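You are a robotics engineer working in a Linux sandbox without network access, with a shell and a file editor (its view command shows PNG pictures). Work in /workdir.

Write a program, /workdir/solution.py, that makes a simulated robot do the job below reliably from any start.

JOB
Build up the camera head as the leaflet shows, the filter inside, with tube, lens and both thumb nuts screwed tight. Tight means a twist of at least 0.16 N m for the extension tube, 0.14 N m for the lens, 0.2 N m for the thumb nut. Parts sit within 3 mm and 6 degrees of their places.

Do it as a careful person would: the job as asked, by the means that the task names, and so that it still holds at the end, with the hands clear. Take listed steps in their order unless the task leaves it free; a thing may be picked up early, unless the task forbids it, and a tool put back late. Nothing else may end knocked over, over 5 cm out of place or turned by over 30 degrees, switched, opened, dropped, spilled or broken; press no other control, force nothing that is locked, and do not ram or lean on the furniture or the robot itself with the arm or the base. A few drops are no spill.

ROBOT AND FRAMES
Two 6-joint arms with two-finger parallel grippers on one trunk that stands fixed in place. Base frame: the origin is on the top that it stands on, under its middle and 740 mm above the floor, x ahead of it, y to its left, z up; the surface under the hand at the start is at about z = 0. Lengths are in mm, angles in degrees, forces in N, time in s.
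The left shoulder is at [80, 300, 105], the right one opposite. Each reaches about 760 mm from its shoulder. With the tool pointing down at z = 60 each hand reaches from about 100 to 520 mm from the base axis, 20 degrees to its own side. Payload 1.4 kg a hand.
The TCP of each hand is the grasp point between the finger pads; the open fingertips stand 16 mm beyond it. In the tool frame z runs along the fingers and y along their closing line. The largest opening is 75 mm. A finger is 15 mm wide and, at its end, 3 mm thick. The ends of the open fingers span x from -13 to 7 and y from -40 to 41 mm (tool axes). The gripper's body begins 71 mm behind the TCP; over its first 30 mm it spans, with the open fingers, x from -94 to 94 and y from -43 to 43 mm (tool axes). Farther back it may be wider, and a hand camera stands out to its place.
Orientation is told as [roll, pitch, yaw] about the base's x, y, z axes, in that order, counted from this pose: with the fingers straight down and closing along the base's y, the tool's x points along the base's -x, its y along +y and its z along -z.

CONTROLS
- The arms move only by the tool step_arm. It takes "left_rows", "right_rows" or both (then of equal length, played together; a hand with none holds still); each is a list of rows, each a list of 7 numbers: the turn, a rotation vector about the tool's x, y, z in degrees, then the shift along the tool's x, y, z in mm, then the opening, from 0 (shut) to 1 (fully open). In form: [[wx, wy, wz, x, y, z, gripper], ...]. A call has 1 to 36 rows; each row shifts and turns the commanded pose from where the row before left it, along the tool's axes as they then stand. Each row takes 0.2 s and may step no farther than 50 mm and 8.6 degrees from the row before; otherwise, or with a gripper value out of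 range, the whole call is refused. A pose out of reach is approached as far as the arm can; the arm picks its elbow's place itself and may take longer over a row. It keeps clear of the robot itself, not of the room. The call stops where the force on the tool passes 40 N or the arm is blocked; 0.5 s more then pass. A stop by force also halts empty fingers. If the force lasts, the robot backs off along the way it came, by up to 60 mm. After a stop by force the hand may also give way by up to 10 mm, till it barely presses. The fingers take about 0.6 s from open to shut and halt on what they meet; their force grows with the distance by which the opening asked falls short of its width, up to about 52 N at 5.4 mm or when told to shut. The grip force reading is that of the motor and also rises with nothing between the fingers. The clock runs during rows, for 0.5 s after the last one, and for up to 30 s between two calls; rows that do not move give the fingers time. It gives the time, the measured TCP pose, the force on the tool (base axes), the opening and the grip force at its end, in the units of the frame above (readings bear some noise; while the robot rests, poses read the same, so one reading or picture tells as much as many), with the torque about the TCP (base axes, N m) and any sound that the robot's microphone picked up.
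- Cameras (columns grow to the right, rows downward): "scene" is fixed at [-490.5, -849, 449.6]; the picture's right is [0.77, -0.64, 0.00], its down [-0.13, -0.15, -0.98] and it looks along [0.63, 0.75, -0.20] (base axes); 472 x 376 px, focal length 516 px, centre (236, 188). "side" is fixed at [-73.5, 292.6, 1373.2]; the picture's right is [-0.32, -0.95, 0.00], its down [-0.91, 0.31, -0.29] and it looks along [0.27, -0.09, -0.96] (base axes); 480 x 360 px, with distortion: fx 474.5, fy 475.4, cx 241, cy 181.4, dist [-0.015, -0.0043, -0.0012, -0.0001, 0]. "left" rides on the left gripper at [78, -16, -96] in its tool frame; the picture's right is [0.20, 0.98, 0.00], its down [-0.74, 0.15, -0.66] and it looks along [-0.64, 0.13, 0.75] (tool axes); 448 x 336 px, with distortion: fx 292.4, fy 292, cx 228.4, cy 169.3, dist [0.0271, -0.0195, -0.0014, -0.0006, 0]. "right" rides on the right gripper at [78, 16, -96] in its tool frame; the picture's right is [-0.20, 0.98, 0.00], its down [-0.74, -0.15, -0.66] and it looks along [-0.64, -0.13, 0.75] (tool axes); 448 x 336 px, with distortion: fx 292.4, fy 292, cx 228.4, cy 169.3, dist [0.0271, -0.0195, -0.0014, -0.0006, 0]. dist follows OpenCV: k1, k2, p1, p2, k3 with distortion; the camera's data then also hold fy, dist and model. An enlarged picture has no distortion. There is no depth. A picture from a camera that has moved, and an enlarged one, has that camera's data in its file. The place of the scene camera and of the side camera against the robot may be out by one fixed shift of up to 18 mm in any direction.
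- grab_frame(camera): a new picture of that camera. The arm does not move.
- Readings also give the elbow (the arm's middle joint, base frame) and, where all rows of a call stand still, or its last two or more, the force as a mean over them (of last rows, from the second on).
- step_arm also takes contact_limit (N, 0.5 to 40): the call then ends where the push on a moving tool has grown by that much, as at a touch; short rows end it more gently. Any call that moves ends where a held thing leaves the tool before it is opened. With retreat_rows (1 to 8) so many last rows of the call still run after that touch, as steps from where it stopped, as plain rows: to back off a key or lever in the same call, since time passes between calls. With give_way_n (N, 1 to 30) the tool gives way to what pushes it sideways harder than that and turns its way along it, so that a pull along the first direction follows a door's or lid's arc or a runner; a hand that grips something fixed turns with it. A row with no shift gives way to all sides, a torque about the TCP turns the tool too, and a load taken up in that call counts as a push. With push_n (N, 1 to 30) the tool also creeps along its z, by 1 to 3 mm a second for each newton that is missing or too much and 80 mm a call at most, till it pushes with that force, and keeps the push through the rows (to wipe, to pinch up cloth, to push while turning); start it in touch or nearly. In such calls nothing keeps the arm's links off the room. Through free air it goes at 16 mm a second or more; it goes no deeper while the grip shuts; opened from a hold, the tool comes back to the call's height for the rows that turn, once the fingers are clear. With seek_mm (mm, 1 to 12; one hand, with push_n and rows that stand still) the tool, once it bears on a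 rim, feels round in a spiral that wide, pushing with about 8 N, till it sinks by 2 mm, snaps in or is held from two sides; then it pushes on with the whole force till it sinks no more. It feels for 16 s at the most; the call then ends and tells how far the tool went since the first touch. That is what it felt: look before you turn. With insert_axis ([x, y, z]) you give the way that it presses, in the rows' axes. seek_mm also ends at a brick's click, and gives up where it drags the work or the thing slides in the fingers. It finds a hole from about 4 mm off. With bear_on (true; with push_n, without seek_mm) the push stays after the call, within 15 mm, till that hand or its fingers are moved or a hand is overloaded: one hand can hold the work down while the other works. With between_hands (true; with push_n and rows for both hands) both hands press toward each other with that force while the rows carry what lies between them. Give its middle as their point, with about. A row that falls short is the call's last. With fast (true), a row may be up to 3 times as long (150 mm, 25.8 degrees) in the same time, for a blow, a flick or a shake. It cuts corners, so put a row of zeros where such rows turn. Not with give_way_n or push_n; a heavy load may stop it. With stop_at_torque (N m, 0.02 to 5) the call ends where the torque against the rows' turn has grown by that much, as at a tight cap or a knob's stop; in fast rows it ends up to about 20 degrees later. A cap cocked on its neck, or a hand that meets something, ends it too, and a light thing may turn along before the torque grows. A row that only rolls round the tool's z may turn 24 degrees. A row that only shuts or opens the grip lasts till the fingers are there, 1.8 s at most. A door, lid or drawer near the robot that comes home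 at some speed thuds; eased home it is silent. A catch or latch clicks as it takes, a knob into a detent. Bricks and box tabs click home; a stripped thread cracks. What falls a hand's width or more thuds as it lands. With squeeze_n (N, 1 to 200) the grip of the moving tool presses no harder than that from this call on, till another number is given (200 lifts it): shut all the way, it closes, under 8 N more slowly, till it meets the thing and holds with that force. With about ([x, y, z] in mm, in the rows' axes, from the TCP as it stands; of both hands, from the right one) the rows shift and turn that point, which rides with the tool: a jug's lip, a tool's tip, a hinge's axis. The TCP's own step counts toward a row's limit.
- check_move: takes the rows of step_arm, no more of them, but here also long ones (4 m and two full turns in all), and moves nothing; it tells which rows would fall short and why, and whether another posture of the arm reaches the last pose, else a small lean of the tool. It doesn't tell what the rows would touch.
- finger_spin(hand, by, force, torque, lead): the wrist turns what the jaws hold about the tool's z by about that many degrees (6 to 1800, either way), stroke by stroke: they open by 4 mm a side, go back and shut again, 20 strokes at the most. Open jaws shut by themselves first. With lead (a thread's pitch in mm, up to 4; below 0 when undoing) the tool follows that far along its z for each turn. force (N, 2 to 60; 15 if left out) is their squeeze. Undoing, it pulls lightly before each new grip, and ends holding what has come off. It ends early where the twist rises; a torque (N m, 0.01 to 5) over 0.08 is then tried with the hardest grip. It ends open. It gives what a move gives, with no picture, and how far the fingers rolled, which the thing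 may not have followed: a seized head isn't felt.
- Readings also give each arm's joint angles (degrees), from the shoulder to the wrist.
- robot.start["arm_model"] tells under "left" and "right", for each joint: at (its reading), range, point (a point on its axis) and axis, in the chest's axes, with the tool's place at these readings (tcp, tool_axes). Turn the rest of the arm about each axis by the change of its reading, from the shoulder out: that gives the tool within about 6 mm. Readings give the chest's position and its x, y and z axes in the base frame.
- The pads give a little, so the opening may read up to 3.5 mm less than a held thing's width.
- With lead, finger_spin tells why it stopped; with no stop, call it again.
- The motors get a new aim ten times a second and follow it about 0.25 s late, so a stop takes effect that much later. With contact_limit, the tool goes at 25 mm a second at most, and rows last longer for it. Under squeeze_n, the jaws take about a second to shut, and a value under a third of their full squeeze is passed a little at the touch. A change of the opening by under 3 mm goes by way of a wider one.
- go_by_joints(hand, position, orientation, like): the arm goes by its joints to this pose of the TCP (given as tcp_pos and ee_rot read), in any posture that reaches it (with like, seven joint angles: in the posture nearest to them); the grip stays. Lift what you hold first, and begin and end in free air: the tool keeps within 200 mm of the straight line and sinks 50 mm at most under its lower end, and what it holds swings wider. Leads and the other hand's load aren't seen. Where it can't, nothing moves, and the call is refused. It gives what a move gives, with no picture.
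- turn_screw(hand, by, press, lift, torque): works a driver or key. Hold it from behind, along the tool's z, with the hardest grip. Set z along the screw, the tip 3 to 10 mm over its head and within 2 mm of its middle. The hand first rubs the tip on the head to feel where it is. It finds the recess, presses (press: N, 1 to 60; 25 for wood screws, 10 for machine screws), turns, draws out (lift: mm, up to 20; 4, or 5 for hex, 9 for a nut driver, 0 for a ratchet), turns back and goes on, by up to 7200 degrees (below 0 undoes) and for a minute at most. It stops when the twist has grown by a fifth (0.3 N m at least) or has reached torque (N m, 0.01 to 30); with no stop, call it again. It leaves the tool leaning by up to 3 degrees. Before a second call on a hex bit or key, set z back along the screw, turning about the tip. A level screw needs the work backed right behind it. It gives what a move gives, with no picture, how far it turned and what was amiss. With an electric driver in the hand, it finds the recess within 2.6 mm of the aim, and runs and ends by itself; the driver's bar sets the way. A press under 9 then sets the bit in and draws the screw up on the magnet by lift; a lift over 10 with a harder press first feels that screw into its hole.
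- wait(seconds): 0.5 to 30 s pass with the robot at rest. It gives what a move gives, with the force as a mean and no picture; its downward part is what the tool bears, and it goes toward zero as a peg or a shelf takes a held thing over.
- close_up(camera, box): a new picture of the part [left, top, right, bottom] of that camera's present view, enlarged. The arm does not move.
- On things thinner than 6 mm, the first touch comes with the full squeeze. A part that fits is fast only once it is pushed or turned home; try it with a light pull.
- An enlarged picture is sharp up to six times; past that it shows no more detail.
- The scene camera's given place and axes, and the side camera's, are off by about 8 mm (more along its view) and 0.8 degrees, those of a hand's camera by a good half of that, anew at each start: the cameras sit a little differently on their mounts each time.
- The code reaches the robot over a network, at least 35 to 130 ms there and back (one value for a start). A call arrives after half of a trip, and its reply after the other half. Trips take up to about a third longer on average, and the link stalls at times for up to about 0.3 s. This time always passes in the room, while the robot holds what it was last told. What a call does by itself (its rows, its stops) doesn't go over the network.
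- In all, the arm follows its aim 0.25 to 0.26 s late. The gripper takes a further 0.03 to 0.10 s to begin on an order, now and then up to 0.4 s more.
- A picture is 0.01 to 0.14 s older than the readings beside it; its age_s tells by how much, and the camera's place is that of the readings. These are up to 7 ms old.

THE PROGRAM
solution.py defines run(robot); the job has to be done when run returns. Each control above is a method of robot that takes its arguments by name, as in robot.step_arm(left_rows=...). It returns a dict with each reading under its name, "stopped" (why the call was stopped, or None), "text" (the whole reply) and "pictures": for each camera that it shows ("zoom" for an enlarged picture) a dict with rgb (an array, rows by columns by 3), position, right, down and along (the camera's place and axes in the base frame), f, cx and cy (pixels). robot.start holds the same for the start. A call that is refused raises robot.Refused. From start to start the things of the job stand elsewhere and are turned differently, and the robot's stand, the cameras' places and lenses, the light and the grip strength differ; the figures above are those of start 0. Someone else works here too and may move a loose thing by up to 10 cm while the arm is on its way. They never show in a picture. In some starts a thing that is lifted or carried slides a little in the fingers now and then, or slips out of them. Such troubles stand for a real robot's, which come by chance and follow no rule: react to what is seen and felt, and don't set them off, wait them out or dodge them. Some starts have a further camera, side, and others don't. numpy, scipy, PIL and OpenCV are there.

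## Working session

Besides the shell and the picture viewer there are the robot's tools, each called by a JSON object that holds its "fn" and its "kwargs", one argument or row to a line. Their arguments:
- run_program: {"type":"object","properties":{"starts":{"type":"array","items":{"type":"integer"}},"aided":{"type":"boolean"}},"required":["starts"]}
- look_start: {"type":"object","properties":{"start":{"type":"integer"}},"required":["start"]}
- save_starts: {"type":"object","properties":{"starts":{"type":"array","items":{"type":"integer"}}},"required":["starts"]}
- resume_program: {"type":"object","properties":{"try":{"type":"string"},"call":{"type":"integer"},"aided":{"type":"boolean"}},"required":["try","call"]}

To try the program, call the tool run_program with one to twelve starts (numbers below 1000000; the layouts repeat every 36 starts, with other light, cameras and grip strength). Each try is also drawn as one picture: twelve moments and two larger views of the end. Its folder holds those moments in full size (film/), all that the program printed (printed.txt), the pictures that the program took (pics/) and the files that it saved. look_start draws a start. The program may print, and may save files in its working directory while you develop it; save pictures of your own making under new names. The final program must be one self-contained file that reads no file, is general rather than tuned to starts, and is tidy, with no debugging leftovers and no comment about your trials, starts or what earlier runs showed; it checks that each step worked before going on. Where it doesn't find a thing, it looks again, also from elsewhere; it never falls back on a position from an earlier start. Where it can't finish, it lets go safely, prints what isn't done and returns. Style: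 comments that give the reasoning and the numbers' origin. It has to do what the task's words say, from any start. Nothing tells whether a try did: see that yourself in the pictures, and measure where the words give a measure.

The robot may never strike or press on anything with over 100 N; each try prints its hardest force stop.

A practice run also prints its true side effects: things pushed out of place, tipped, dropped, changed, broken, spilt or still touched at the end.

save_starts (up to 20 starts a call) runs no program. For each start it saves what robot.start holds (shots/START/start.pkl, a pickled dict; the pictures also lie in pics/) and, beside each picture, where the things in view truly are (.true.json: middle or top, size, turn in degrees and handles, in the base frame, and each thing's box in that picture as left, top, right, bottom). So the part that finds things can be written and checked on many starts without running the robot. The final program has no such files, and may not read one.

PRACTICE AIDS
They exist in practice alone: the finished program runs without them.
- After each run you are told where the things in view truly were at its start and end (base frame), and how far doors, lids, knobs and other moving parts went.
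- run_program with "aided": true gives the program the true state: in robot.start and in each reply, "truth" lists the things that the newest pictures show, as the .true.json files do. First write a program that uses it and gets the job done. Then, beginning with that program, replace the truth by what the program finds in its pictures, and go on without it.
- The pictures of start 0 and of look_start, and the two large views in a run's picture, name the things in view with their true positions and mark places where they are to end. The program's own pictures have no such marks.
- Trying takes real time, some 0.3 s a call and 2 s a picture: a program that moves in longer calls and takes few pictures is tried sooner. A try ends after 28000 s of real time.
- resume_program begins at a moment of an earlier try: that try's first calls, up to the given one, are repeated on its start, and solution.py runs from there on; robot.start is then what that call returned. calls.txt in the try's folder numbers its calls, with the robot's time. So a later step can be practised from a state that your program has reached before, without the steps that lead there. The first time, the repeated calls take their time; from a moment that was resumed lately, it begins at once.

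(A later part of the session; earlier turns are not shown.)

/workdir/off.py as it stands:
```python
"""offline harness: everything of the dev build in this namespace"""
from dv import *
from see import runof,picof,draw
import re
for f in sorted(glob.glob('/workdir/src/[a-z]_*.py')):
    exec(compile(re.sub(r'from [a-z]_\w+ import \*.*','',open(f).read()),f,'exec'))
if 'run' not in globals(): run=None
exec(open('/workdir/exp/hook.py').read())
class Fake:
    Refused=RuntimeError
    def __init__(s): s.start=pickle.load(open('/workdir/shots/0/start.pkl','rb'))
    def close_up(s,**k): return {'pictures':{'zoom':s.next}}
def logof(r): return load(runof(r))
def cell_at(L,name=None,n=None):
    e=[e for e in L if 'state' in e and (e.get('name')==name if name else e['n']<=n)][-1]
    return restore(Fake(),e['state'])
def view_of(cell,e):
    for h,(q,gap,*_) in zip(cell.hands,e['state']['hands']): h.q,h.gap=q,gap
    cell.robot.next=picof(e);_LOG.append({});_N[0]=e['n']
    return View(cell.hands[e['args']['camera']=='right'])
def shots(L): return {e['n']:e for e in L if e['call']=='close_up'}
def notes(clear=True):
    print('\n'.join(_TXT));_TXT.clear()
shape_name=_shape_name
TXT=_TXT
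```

View /workdir/v/a.png

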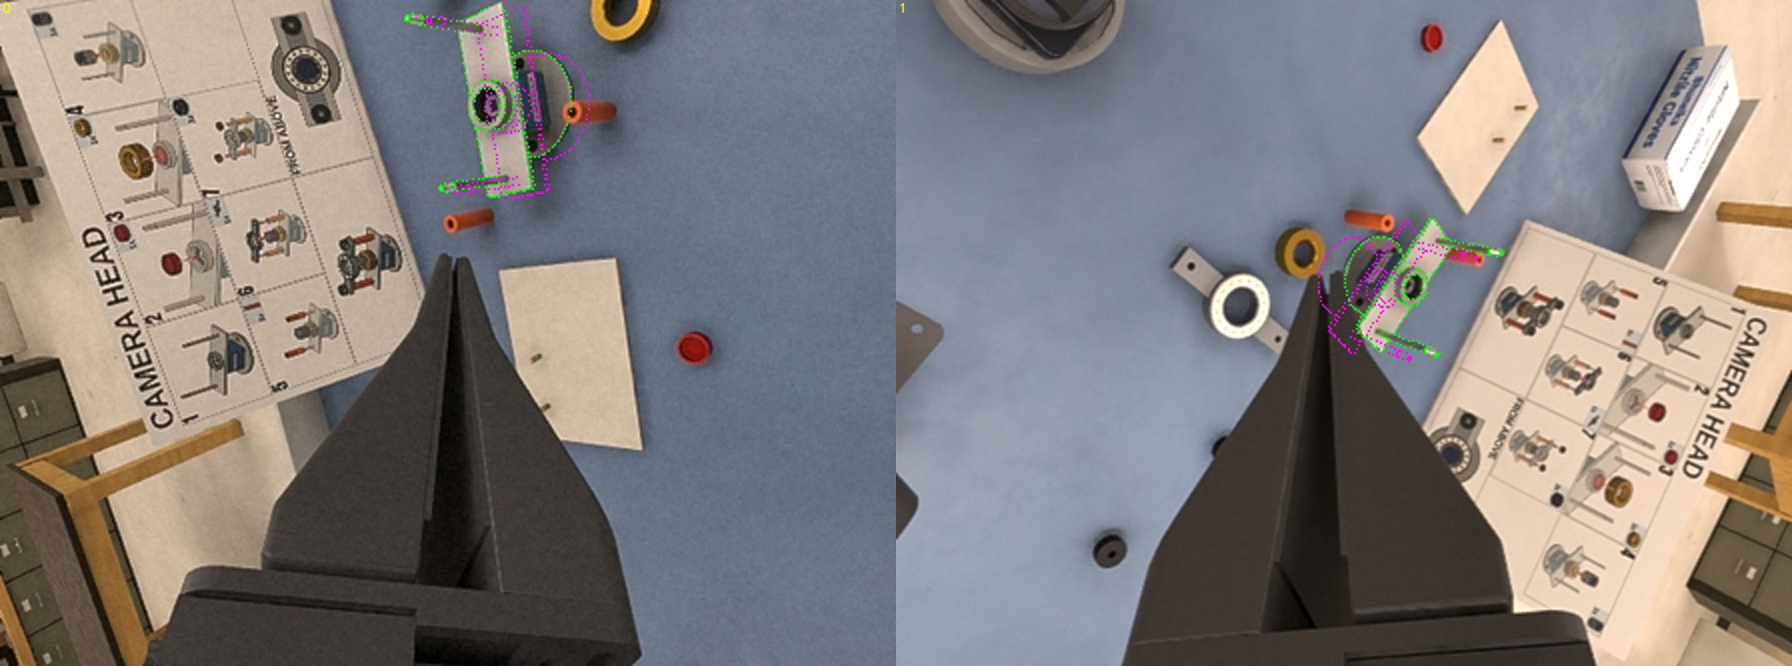

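```bash
cd /workdir; ls; wc -l src/*; cat t47.py
```

```text
aq.py
ba.py
ba2.py
ba2a.py
ba3.py
bak_src_1
bak_src_2
bak_src_3
bak_src_4
bases.pkl
build.py
cal1.pkl
cal_base.py
cal_fing.py
caldim.py
calls.py
calparts.py
dims.py
drift.py
dry.py
dv.py
ed.py
exp
found.pkl
ins.py
ins2.py
layouts.py
mont.py
nt
obs.pkl
obs012.pkl
off.py
pics
runs
see.py
shots
solution.py
src
start0
t1.py
t10.py
t11.py
t12.py
t13.py
t14.py
t15.py
t16.py
t17.py
t2.py
t20.py
t21.py
t22.py
t23.py
t24.py
t25.py
t26.py
t27.py
t28.py
t29.py
t3.py
t30.py
t31.py
t32.py
t33.py
t34.py
t35.py
t36.py
t37.py
t38.py
t39.py
t4.py
t40.py
t41.py
t42.py
t43.py
t44.py
t45.py
t46.py
t47.py
t5.py
t6.py
t7.py
t8.py
t9.py
top.txt
tt.py
v
   130 src/a_kin.py
   231 src/b_edges.py
    94 src/c_shapes.py
   109 src/d_belief.py
   269 src/e_hand.py
   453 src/f_see.py
   202 src/g_plan.py
   320 src/h_work.py
   161 src/i_job.py
  1969 total
from off import *
L=logof('027_start183');S=shots(L);cell=cell_at(L,n=28);ims=[]
for n in (16,28):
    v=view_of(cell,S[n]);covered=v.on_map(~v.bench,PLATE_TOP,v.blind())
    for s,p in likely_poses(covered,BASE,PLATE_TOP-1,range(0,180,10),6): print(n,round(s,2),p[:2,3],heading(p[:3,0]).round())
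    P=frame(about(2,90),(370,50,0));f=v.measure(Thing(BASE,P),40,[P@frame(about(2,y)) for y in range(-12,13,4)],tries=5);print(f.score,f.count,(v.camera@f.pose)[:3,3],angle_between((v.camera@f.pose)[:3,2],UP))
    img=v.rgb.copy();draw(v,BASE,inv(v.camera)@P,img,(255,0,255),2);draw(v,BASE,f.pose,img,spacing=2);ims+=[img]
show(ims,cols=2,scale=2)
```

```bash
cd /workdir; cat src/a_kin.py src/b_edges.py src/c_shapes.py
```

```text
import cv2
import numpy as np
from scipy.spatial.transform import Rotation

# ----------------------------------------------------------------------------
# Frames and kinematics. Poses are 4 x 4 matrices; mm and degrees throughout.
# ----------------------------------------------------------------------------
UP = np.array([0.0, 0.0, 1.0])
TOOL_DOWN = np.diag([-1.0, 1.0, -1.0])
MIRROR = {"left": -1.0, "right": 1.0}
# Link sizes as robot.start["arm_model"] gives them. The fixed third joint of
# the readings is left out, so a posture has six angles.
FOOT = {"left": np.array([60.0, 300.0, 105.0]), "right": np.array([60.0, -300.0, 105.0])}
SHOULDER, UPPER_ARM, FOREARM, FOREARM_KINK, WRIST, WRIST_MOTOR = 20.0, 264.0, 252.24, 13.76, 74.0, 60.0
TCP_FROM_WRIST = np.array([44.0, 0.0, 166.3])
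Q_MIN = np.array([-148.0, -88.0, 2.0, -88.0, 2.0, -118.0])
Q_MAX = np.array([173.0, 118.0, 175.0, 88.0, 178.0, 118.0])


def unit(v):
    v = np.asarray(v, float)
    return v / np.maximum(np.linalg.norm(v, axis=-1, keepdims=True), 1e-12)


def turn(rotvec):
    return cv2.Rodrigues(np.radians(np.asarray(rotvec, float)))[0]


def turn_of(R):
    return Rotation.from_matrix(R[:3, :3]).as_rotvec(degrees=True)


def turn_onto(a, b):
    """The least turn that takes direction a to direction b."""
    axis = np.cross(a, b)
    return turn(unit(axis) * np.degrees(np.arctan2(np.linalg.norm(axis), np.dot(a, b))))


def angle_between(a, b):
    return np.degrees(np.arctan2(np.linalg.norm(np.cross(a, b)), np.dot(a, b)))


def heading(v):
    return np.degrees(np.arctan2(v[1], v[0]))


def wrap(angle, period=360.0):
    return (angle + period / 2) % period - period / 2


def frame(R=None, p=(0, 0, 0)):
    R = np.eye(3) if R is None else R[..., :3, :3]
    T = np.zeros(np.broadcast_shapes(R.shape[:-2], np.shape(p)[:-1]) + (4, 4))
    T[..., :3, :3], T[..., :3, 3], T[..., 3, 3] = R, p, 1
    return T


def inv(T):
    return np.linalg.inv(T)


def apply(T, points):
    """Points carried by one pose, or by each of a stack of poses."""
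    points = np.asarray(points, float)
    if points.ndim == 1:
        return T[..., :3, :3] @ points + T[..., :3, 3]
    return points @ np.swapaxes(T[..., :3, :3], -1, -2) + T[..., None, :3, 3]


def shifted(T, by):
    return frame(T, T[..., :3, 3] + by)


def turned_about(T, R, point):
    return frame(R, point - R @ point) @ T


def blend(A, B, s):
    return frame(A[:3, :3] @ turn(s * turn_of(inv(A) @ B)), (1 - s) * A[:3, 3] + s * B[:3, 3])


def about(axis, angles):
    """Turns about coordinate axis 0, 1 or 2, for one angle or an array of them."""
    a = np.radians(angles)
    i, j = (axis + 1) % 3, (axis + 2) % 3
    R = np.zeros(np.shape(a) + (3, 3))
    R[..., axis, axis] = 1
    R[..., i, i] = R[..., j, j] = np.cos(a)
    R[..., j, i], R[..., i, j] = np.sin(a), -np.sin(a)
    return R


def chain(hand, q):
    """The tool's pose and the places of shoulder, elbow, both wrist joints and the motor behind them, for one posture or many."""
    m = MIRROR[hand]
    swing, lift, elbow, pitch, nod, roll = np.moveaxis(np.asarray(q, float), -1, 0)
    R = about(2, m * swing)
    places = [FOOT[hand] + SHOULDER * R[..., 0]]
    for length, slope in ((UPPER_ARM, lift), (FOREARM, lift + elbow - FOREARM_KINK), (WRIST, lift + elbow + pitch)):
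        places.append(places[-1] + length * (R @ about(1, slope))[..., 2])
    R = R @ about(1, lift + elbow + pitch - 180)
    wrist, motor = places[-1], places[-1] + WRIST_MOTOR * R[..., 0]
    R = R @ about(0, -m * (nod - 90)) @ about(2, -m * roll) @ TOOL_DOWN
    return frame(R, wrist + R @ TCP_FROM_WRIST), np.stack(places + [motor], axis=-2)


def forward(hand, q):
    return chain(hand, q)[0]


def postures(hand, T):
    """Elbow-up joint angles for one pose or a stack of them; NaN out of reach."""
    m = MIRROR[hand]
    R = T[..., :3, :3]
    w = T[..., :3, 3] - R @ TCP_FROM_WRIST - FOOT[hand]
    swing = np.arctan2(w[..., 1], w[..., 0])
    c, s = np.cos(swing)[..., None], np.sin(swing)[..., None]
    ahead = c * R[..., 0, :] + s * R[..., 1, :]
    aside = c * R[..., 1, :] - s * R[..., 0, :]
    pitch = np.arctan2(-ahead[..., 2], -R[..., 2, 2]) + np.pi
    nod = np.arcsin(np.clip(aside[..., 2], -1, 1))
    roll = np.arctan2(-aside[..., 0], aside[..., 1])
    r = np.hypot(w[..., 0], w[..., 1]) - SHOULDER - WRIST * np.sin(pitch)
    z = w[..., 2] - WRIST * np.cos(pitch)
    with np.errstate(invalid="ignore"):
        bend = np.arccos((r * r + z * z - UPPER_ARM ** 2 - FOREARM ** 2) / (2 * UPPER_ARM * FOREARM))
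    lift = np.arctan2(r, z) - np.arctan2(FOREARM * np.sin(bend), UPPER_ARM + FOREARM * np.cos(bend))
    elbow = bend + np.radians(FOREARM_KINK)
    q = [m * swing, lift, elbow, pitch - lift - elbow, np.pi / 2 - m * nod, -m * roll]
    return np.degrees(np.stack(q, axis=-1))
from a_kin import *  #DEV
from functools import cached_property
from itertools import product
from scipy.spatial import ConvexHull


# ----------------------------------------------------------------------------
# Measuring poses in pictures: the edges of a known shape are projected and
# drawn onto the edges that the picture shows.
# ----------------------------------------------------------------------------
EDGE_BINS = 12
FAINT_EDGE, CLEAR_EDGE = 2.5, 9.0   # grey levels a pixel; grain stays under the first


class Picture:
    """An undistorted picture. Points are given in the camera's frame."""

    def __init__(self, data):
        self.rgb = np.ascontiguousarray(data["rgb"], dtype=np.uint8)
        self.f = float(data["f"])
        self.centre = np.array([data["cx"], data["cy"]]) - 0.5
        self.size = np.array(self.rgb.shape[1::-1])

    def project(self, points):
        return points[..., :2] / np.maximum(points[..., 2:], 1.0) * self.f + self.centre

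    def ray(self, pixels):
        xy = (np.asarray(pixels, float) - self.centre) / self.f
        return unit(np.concatenate([xy, np.ones(xy.shape[:-1] + (1,))], axis=-1))

    def contains(self, pixels, border=3):
        return ((pixels >= border) & (pixels <= self.size - 1 - border)).all(axis=-1)

    @cached_property
    def smooth(self):
        return cv2.GaussianBlur(self.rgb.astype(np.float32), (0, 0), 0.8)

    @cached_property
    def edge_distances(self):
        """For each direction, how far every pixel is from an edge that runs that way."""
        gx = cv2.Sobel(self.smooth, cv2.CV_32F, 1, 0)
        gy = cv2.Sobel(self.smooth, cv2.CV_32F, 0, 1)
        edges = cv2.Canny(gx.astype(np.int16), gy.astype(np.int16), 16, 32, L2gradient=True) > 0
        way = np.arctan2(2 * (gx * gy).sum(2), (gx * gx - gy * gy).sum(2)) * EDGE_BINS / (2 * np.pi)
        return np.array([cv2.distanceTransform((~(edges & (abs(wrap(way - k, EDGE_BINS)) < 1.1))).astype(np.uint8),
                                               cv2.DIST_L2, 3).clip(0, 99) for k in range(EDGE_BINS)])

    def colours(self, pixels):
        grid = pixels.reshape(len(pixels), -1, 2).astype(np.float32)
        found = cv2.remap(self.smooth, grid, None, cv2.INTER_LINEAR, borderMode=cv2.BORDER_REPLICATE)
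        return found.reshape(pixels.shape[:-1] + (3,))

    def nearest_edges(self, pixels, normals, reach):
        """Along each normal: the offset of the likeliest edge, and how clear it is (0 to 1)."""
        steps = np.arange(-np.ceil(2 * reach) - 2, np.ceil(2 * reach) + 2.1)
        line = pixels[:, None] + steps[:, None] * normals[:, None]
        along = 1.5 * (normals[:, ::-1] * [1, -1])[:, None]
        before, here, after = self.colours(line - along), self.colours(line), self.colours(line + along)
        mean = (before + here + after) / 3
        slope = np.linalg.norm(mean[:, 2:] - mean[:, :-2], axis=2) / 2
        crossing = np.linalg.norm(after - before, axis=2)[:, 2:-2] / 3
        a, b, c = slope[:, :-2], slope[:, 1:-1], slope[:, 2:]
        peak = (b >= a) & (b > c) & (b > FAINT_EDGE) & (crossing < 0.5 * b + 1)
        offset = steps[2:-2] + 0.5 * (a - c) / np.minimum(a - 2 * b + c, -1e-6) * peak
        best = np.argmax(peak * np.sqrt(np.minimum(b, 40)) * np.exp(-0.5 * (offset / reach) ** 2), axis=1)
        pick = np.arange(len(pixels)), best
        return offset[pick], peak[pick] * np.minimum(b[pick] / CLEAR_EDGE, 1)


class Shape:
    """A rigid thing with z up.

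    Its body is made of rounds (x, y, bore radius, radius, z0, z1), blocks (x0, y0,
    z0, x1, y1, z1) and hulls (corner points). The edges that pictures show of it are
    circles (x, y, radius, z), sides of cylinders (x, y, radius, z0, z1) and lines.
    """

    def __init__(self, rounds=(), blocks=(), hulls=(), circles=(), sides=(), lines=()):
        self.rounds, self.blocks = list(rounds), list(blocks)
        self.hulls = [ConvexHull(corners).equations for corners in hulls]
        self.circles, self.sides, self.lines = list(circles), list(sides), list(lines)
        rim = about(2, np.arange(0, 360, 22.5))[:, :, 0]
        self.pieces = [np.vstack([(x, y, z) + r * rim for z in (z0, z1)]) for x, y, _, r, z0, z1 in rounds]
        self.pieces += [list(product(*zip(b[:3], b[3:]))) for b in blocks] + list(hulls)
        self.corners = np.vstack(self.pieces)
        self.middle = (self.corners.min(0) + self.corners.max(0)) / 2
        self.reach = np.linalg.norm(self.corners - self.middle, axis=1).max()

    @cached_property
    def skin(self):
        """Points a few mm apart on the body's surface."""
        low, high = self.corners.min(0), self.corners.max(0)
        grid = np.array(list(product(*(np.linspace(a, b, int((b - a) / 7) + 2) for a, b in zip(low, high)))))
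        return np.vstack([self.corners, grid[abs(self.distance(grid) + 1.5) < 2]])

    def edges(self, eye, step):
        """Points about step apart on the edges in sight from eye, with their directions."""
        points, ways = [], []
        for x, y, r, z in self.circles:
            a = np.linspace(0, 2 * np.pi, max(10, int(2 * np.pi * r / step)), endpoint=False)
            points.append(np.c_[x + r * np.cos(a), y + r * np.sin(a), z + 0 * a])
            ways.append(np.c_[-np.sin(a), np.cos(a), 0 * a])
        lines = list(self.lines)
        for x, y, r, z0, z1 in self.sides:
            away = np.hypot(eye[0] - x, eye[1] - y)
            for sign in (-1, 1) if away > 1.05 * r else ():
                a = np.arctan2(eye[1] - y, eye[0] - x) + sign * np.arccos(r / away)
                lines.append([(x + r * np.cos(a), y + r * np.sin(a), z) for z in (z0, z1)])
        for a, b in np.array(lines, float):
            n = max(2, int(np.linalg.norm(np.cross(b - a, unit(eye - a))) / step))
            points.append(a + (np.arange(n)[:, None] + 0.5) / n * (b - a))
            ways.append(np.tile(unit(b - a), (n, 1)))
        points, ways = np.vstack(points), np.vstack(ways)
        seen = ~self.hides(points, eye)
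        return points[seen], ways[seen]

    def hides(self, points, eye, grow=-0.25):
        """Whether the body, grown by that many mm, lies between each point and the eye."""
        d = eye - points
        d = np.where(abs(d) < 1e-9, 1e-9, d)
        hidden = np.zeros(len(points), bool)
        if not (np.linalg.norm(np.cross(self.middle - points, unit(d)), axis=1) < self.reach + 2 * abs(grow)).any():
            return hidden
        flat = (d[:, :2] ** 2).sum(1)
        for x, y, bore, r, z0, z1 in self.rounds:
            t0, t1 = (z0 - grow - points[:, 2]) / d[:, 2], (z1 + grow - points[:, 2]) / d[:, 2]
            t0, t1 = np.maximum(np.minimum(t0, t1), 0), np.minimum(np.maximum(t0, t1), 1)
            p = points[:, :2] - (x, y)
            closest = np.clip(-(p * d[:, :2]).sum(1) / flat, t0, t1)
            r0, r1, least = (np.hypot(*(p + t[:, None] * d[:, :2]).T) for t in (t0, t1, closest))
            hidden |= (t1 > t0) & (least < r + grow) & (np.maximum(r0, r1) > bore - grow)
        for block in np.array(self.blocks, float):
            t0, t1 = (block[:3] - grow - points) / d, (block[3:] + grow - points) / d
            hidden |= np.maximum(np.minimum(t0, t1).max(1), 0) < np.minimum(np.maximum(t0, t1).min(1), 1)
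        for faces in self.hulls:
            height, rate = points @ faces[:, :3].T + faces[:, 3] - grow, d @ faces[:, :3].T
            t = -height / np.where(abs(rate) < 1e-9, 1e-9, rate)
            hidden |= np.where(rate < 0, t, 0).max(1) < np.where(rate >= 0, t, 1).min(1)
        return hidden

    def distance(self, points):
        """How far points are from the body; bores count as filled."""
        x, y, z = np.moveaxis(points, -1, 0)
        gaps = [(np.hypot(x - cx, y - cy) - r, np.maximum(z0 - z, z - z1)) for cx, cy, _, r, z0, z1 in self.rounds]
        gaps += [(np.maximum(b[0] - x, x - b[3]), np.maximum(b[1] - y, y - b[4]), np.maximum(b[2] - z, z - b[5]))
                 for b in self.blocks]
        found = [np.linalg.norm(np.maximum(g, 0), axis=0) + np.minimum(np.max(g, axis=0), 0) for g in gaps]
        return np.min(found + [(points @ faces[:, :3].T + faces[:, 3]).max(-1) for faces in self.hulls], axis=0)


def outline(shape, pose, picture, hidden=None, spacing=5.0):
    """The visible edge points of a shape at pose: in the camera's frame, as pixels, and their normals."""
    points, ways = shape.edges(inv(pose)[:3, 3], spacing * np.linalg.norm(pose[:3, 3]) / picture.f)
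    points, ways = apply(pose, points), ways @ pose[:3, :3].T
    pixels = picture.project(points)
    keep = picture.contains(pixels) & (points[:, 2] > 20)
    if hidden is not None:
        keep &= ~hidden(points)
    along = unit(picture.project(points + 0.01 * ways) - pixels)
    return points[keep], pixels[keep], (along[:, ::-1] * [1, -1])[keep]


def nudged(pose, step):
    """pose turned about its own origin by step[:3] and shifted by step[3:], both in the outer axes."""
    return frame(turn(step[:3]) @ pose[:3, :3], pose[:3, 3] + step[3:])


def difference(pose, other):
    return np.r_[turn_of(pose[:3, :3] @ other[:3, :3].T), pose[:3, 3] - other[:3, 3]]


class Fit:
    """A measured pose in a camera's frame, its information matrix, and the share of edges that matched."""

    def __init__(self, pose, information, score, count):
        self.pose, self.information, self.score, self.count = pose, information, score, count
        self.merit = (score - 0.45) * count   # how many edge points it explains beyond chance


def refine(shape, picture, pose, hidden=None, prior=None, reaches=(5, 4, 3, 2, 1.5, 1.2, 1.2)):
    """Gauss-Newton on the edge offsets. prior is (pose, information) of what was known before."""
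    expected, belief = prior or (pose, np.zeros((6, 6)))
    damping = np.diag([0.02] * 3 + [0.005] * 3)
    for reach in reaches:
        points, pixels, normals = outline(shape, pose, picture, hidden)
        if len(points) < 12:
            return Fit(pose, np.zeros((6, 6)), 0.0, len(points))
        offset, clear = picture.nearest_edges(pixels, normals, reach)
        pull = np.c_[normals, -(normals * points[:, :2]).sum(1) / points[:, 2]] * picture.f / points[:, 2:]
        J = np.c_[np.radians(np.cross(points - pose[:3, 3], pull)), pull]
        step, strayed = np.zeros(6), difference(pose, expected)
        for _ in range(4):
            weight = clear / (1 + ((offset - J @ step) / (0.8 * reach)) ** 2) ** 2
            information = J.T @ (J * weight[:, None]) / reach ** 2
            step = np.linalg.solve(information + belief + damping, J.T @ (weight * offset) / reach ** 2 - belief @ strayed)
        pose = nudged(pose, step)
    score = np.mean(np.sqrt(clear) * np.exp(-0.5 * ((offset - J @ step) / 1.3) ** 2))
    return Fit(pose, information, score, len(points))


def search(shape, picture, guesses, reach, hidden=None, prior=None, tries=4, slack=3.0):
    """Slides each guess up to reach pixels over the picture and refines the best matches."""
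    near = np.exp(-0.5 * (picture.edge_distances[:, ::2, ::2] / slack) ** 2)
    near -= 0.7 * np.array([cv2.blur(layer, (21, 21)) for layer in near])   # print and clutter match anything
    n = int(reach / 2) + 1
    near = np.pad(near, ((0, 0), (n, n + 1), (n, n + 1)))
    found = []
    for pose in guesses:
        points, pixels, normals = outline(shape, pose, picture, hidden, spacing=7.0)
        if len(points) < 10:
            continue
        bins = np.round(np.arctan2(normals[:, 1], normals[:, 0]) * EDGE_BINS / np.pi).astype(int) % EDGE_BINS
        votes = np.zeros((2 * n + 1, 2 * n + 1), np.float32)
        for k, (u, v) in zip(bins, np.round(pixels / 2).astype(int)):
            votes += near[k, v:v + 2 * n + 1, u:u + 2 * n + 1]
        middle = pixels.mean(0)
        for _ in range(2):
            _, best, _, at = cv2.minMaxLoc(votes)
            swing = turn_onto(picture.ray(middle), picture.ray(middle + 2 * (np.array(at) - n)))
            found.append((best / len(points), frame(swing) @ pose))
            cv2.circle(votes, at, 4, -1e3, -1)
    found.sort(key=lambda item: -item[0])
    fits = [refine(shape, picture, pose, hidden, prior) for _, pose in found[:tries]]
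    best = max(fits, key=lambda fit: fit.score, default=Fit(guesses[0], np.zeros((6, 6)), 0.0, 0))
    while 0.25 < best.score < 0.85:   # it may have caught on some of its edges only: reach farther
        fit = max((refine(shape, picture, best.pose, hidden, prior, (far, far, 0.7 * far, 4, 3, 2, 1.5, 1.2, 1.2))
                   for far in (6, 13)), key=lambda fit: fit.score)
        if fit.score < best.score + 0.01:
            break
        best = fit
    return best
from b_edges import *  #DEV
from functools import lru_cache


# ----------------------------------------------------------------------------
# Shapes. All sizes were measured in enlarged pictures of the hand cameras.
# ----------------------------------------------------------------------------
def rectangle(x0, y0, x1, y1, *heights):
    corners = [(x0, y0), (x1, y0), (x1, y1), (x0, y1)]
    return [[(*corners[i - 1], z), (*corners[i], z)] for z in heights for i in range(4)]


def centred(*rows):
    return [(0, 0, *row) for row in rows]


def at_studs(*rows):
    return [(side * STUD_X, 0, *row) for side in (-1, 1) for row in rows]


STUD_X, STUD_TOP, PLATE_TOP, MOUNT_TOP = 56.0, 131.2, 51.0, 61.7
BASE = Shape(rounds=at_studs((0, 2.95, PLATE_TOP, 130.2))
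             + centred((12.7, 17.7, PLATE_TOP, 60.8), (13.7, 17.7, 60.8, MOUNT_TOP), (0, 41.9, 0, 5)),
             blocks=[(-67.8, -21.75, 46.8, 67.8, 21.75, PLATE_TOP), (-22, -17, 5, 22, 17, 46.8)],
             circles=at_studs((1.9, STUD_TOP), (2.95, 118.6))
             + centred((17.7, MOUNT_TOP), (12.7, 60.8), (17.7, PLATE_TOP), (41.9, 5)),
             sides=at_studs((2.95, 53, 128.9)), lines=rectangle(-67.8, -21.75, 67.8, 21.75, PLATE_TOP, 46.8))
FILTER = Shape(rounds=centred((10.2, 12.2, 4.5, 9), (0, 12.2, 0.4, 4.5)),
               circles=centred((12.25, 8.95), (10.15, 9.05), (12.27, 0.55)), sides=centred((12.25, 1, 8.4)))
TUBE = Shape(rounds=centred((13.7, 22.1, 16, 17), (12.7, 22.1, 6, 16), (18, 22.1, 0, 6)),
             circles=centred((22.15, 17), (12.7, 16), (12.75, 5.8), (22.28, 0), (18.2, 0)), sides=centred((22.45, 0.5, 16.5)))
LENS = Shape(rounds=centred((0, 12.4, 0, 4.7), (0, 15.8, 4.7, 31.5), (12.4, 15.8, 31.5, 35.4), (15.5, 16.1, 35.4, 37.4)),
             circles=centred((16.1, 37.4), (12.4, 35.4), (12.4, 31.5), (16.25, 19.9), (16.25, 18.25), (15.8, 4.7), (12.4, 0)),
             sides=centred((16.65, 8.8, 16.7), (16.65, 21.5, 30.1), (16.45, 32.2, 36.9)))
SPACER = Shape(rounds=centred((3.4, 7.45, 0.5, 55.3), (4.4, 7.45, 0, 55.8)),
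               circles=centred((7.46, 55.8), (7.46, 0), (3.4, 55.3), (3.4, 0.5)), sides=centred((7.46, 0.5, 55.3)))
NUT = Shape(rounds=centred((3.55, 12.55, 4.7, 14.65), (3.55, 6.9, 0, 4.7)),
            circles=centred((12.55, 14.65), (3.55, 14.65), (12.65, 4.7), (6.9, 0), (3.55, 0)),
            sides=centred((12.85, 5.2, 14.2), (6.9, 0.5, 4.7)))
LIGHT = Shape(rounds=centred((17, 28.8, 0, 15.6)),
              blocks=[(26, -10.9, 0, 67, 10.9, 9.8), (-67, -10.9, 0, -26, 10.9, 9.8)],
              circles=centred((27.45, 16.6), (18.4, 16.6), (28.85, 0)) + at_studs((3.45, 9.8)), sides=centred((28.85, 1, 14)),
              lines=[line for s in (-1, 1) for z in (0, 9.8) for line in rectangle(27 * s, -10.9, 67 * s, 10.9, z)[1:]])
# The board's two pegs are given for either way round, as its outline does not tell which.
BOARD = Shape(rounds=[(s * x, -30 * s, 0, 3.5, 6, 22) for x in (0, 50) for s in (-1, 1)],
              blocks=[(-85, -60, 0, 85, 60, 6)], lines=rectangle(-85, -60, 85, 60, 6))
REST = Shape(blocks=[(-48, -22, 0, -36, 22, 12), (36, -22, 0, 48, 22, 12), (-36, -6, 0, 36, 6, 6)],
             lines=rectangle(-48, -22, -36, 22, 0, 12) + rectangle(36, -22, 48, 22, 0, 12) + rectangle(-38, -6, 38, 6, 4))
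LEAFLET = Shape(hulls=[[(x, y, z) for x in (-210, 210) for y, z in ((-97, 0), (97, 0), (50, 265), (42, 265))]],
                lines=[[(-210, -97, 0), (210, -97, 0)]] + [[(x, -97, 0), (x, 42, 265)] for x in (-210, 210)])
# The robot's pole and the feet of its arms, with the berth that the robot itself keeps from them.
POLE = Shape(rounds=centred((0, 60, 0, 70)),
             hulls=[[(x + back, y, z) for x in (-45, 45) for y in (-45, 45) for back, z in ((-10, 0), (-220, 700))]])
ARM_FOOT = Shape(rounds=centred((0, 80, 0, 160)), blocks=[(-45, -105, 0, 45, 105, 42)])
ARM_LINK = Shape(rounds=centred((0, 50, -40, 300)))

# Cuts through a finger: z, front x, back x, thickness, and how far the inner
# face stands back from the jaw's gap at the front and at the back.
FINGER_CUTS = np.array([(15.8, 6.1, -5.7, 2.9, -0.1, -0.1), (-9.9, 6.4, -28.0, 7.1, 0.45, 0.6),
                        (-26.1, 7.75, -42.4, 12.1, 1.2, 1.7), (-50.0, 8.0, -84.0, 22.0, 2.4, 2.4),
                        (-71.0, 9.0, -96.0, 28.0, 2.4, 2.4)])
FINGER_END = 16.0
WIDEST = 75.0


@lru_cache(maxsize=None)
def gripper_shape(gap):
    """The gripper as cameras see it, in the tool's frame."""
    hulls, lines = [], []
    for side in (-1, 1):
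        cuts = [[(x, side * (gap / 2 + y), z) for x, y in ((front, a), (front, thick), (back, b), (back, 0.6 * thick))]
                for z, front, back, thick, a, b in FINGER_CUTS]
        hulls += [a + b for a, b in zip(cuts, cuts[1:])]
        lines += [(cuts[k][i], cuts[k + 1][i]) for k in range(3) for i in range(3) if (k, i) != (2, 2)]
        lines += [(cuts[0][0], cuts[0][1]), (cuts[0][0], cuts[0][2])]
    return Shape(hulls=hulls, lines=lines, rounds=[(-44, 0, 0, 38, -245, -90)],
                 blocks=[(-94, -43, -92, 14, 43, -62)])


@lru_cache(maxsize=None)
def gripper_balls(hand, gap):
    """The gripper as balls (x, y, z, radius) in the tool's frame, for keeping clear of things."""
    balls = []
    for z in np.r_[FINGER_END, 12:-72:-5]:
        front, back, thick = (np.interp(-z, -FINGER_CUTS[:, 0], FINGER_CUTS[:, i]) for i in (1, 2, 3))
        r = thick / 2
        cut = [(x, r, r) for x in np.linspace(front - r, back + r, int((front - back) / max(4, r)) + 1)]
        cut += [(x, y, 1) for x in (front - 1, back + 1) for y in (1, thick - 1) if thick > 5]   # its corners
        balls += [(x, side * (gap / 2 + y), min(z, FINGER_END - r), r) for x, y, r in cut for side in (-1, 1)]
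    balls += [(x, y, -81, 10) for x in range(-84, 7, 15) for y in range(-33, 34, 11)]
    balls += [(-44, 0, z, 40) for z in (-115, -145, -175, -205)]
    camera = np.array([82, 17 * MIRROR[hand], -100])
    balls += [(*camera, 22)] + [(*(camera + s * ((-15, 0, -125) - camera)), 9) for s in np.linspace(0.2, 0.9, 7)]
    return np.array(balls)
```

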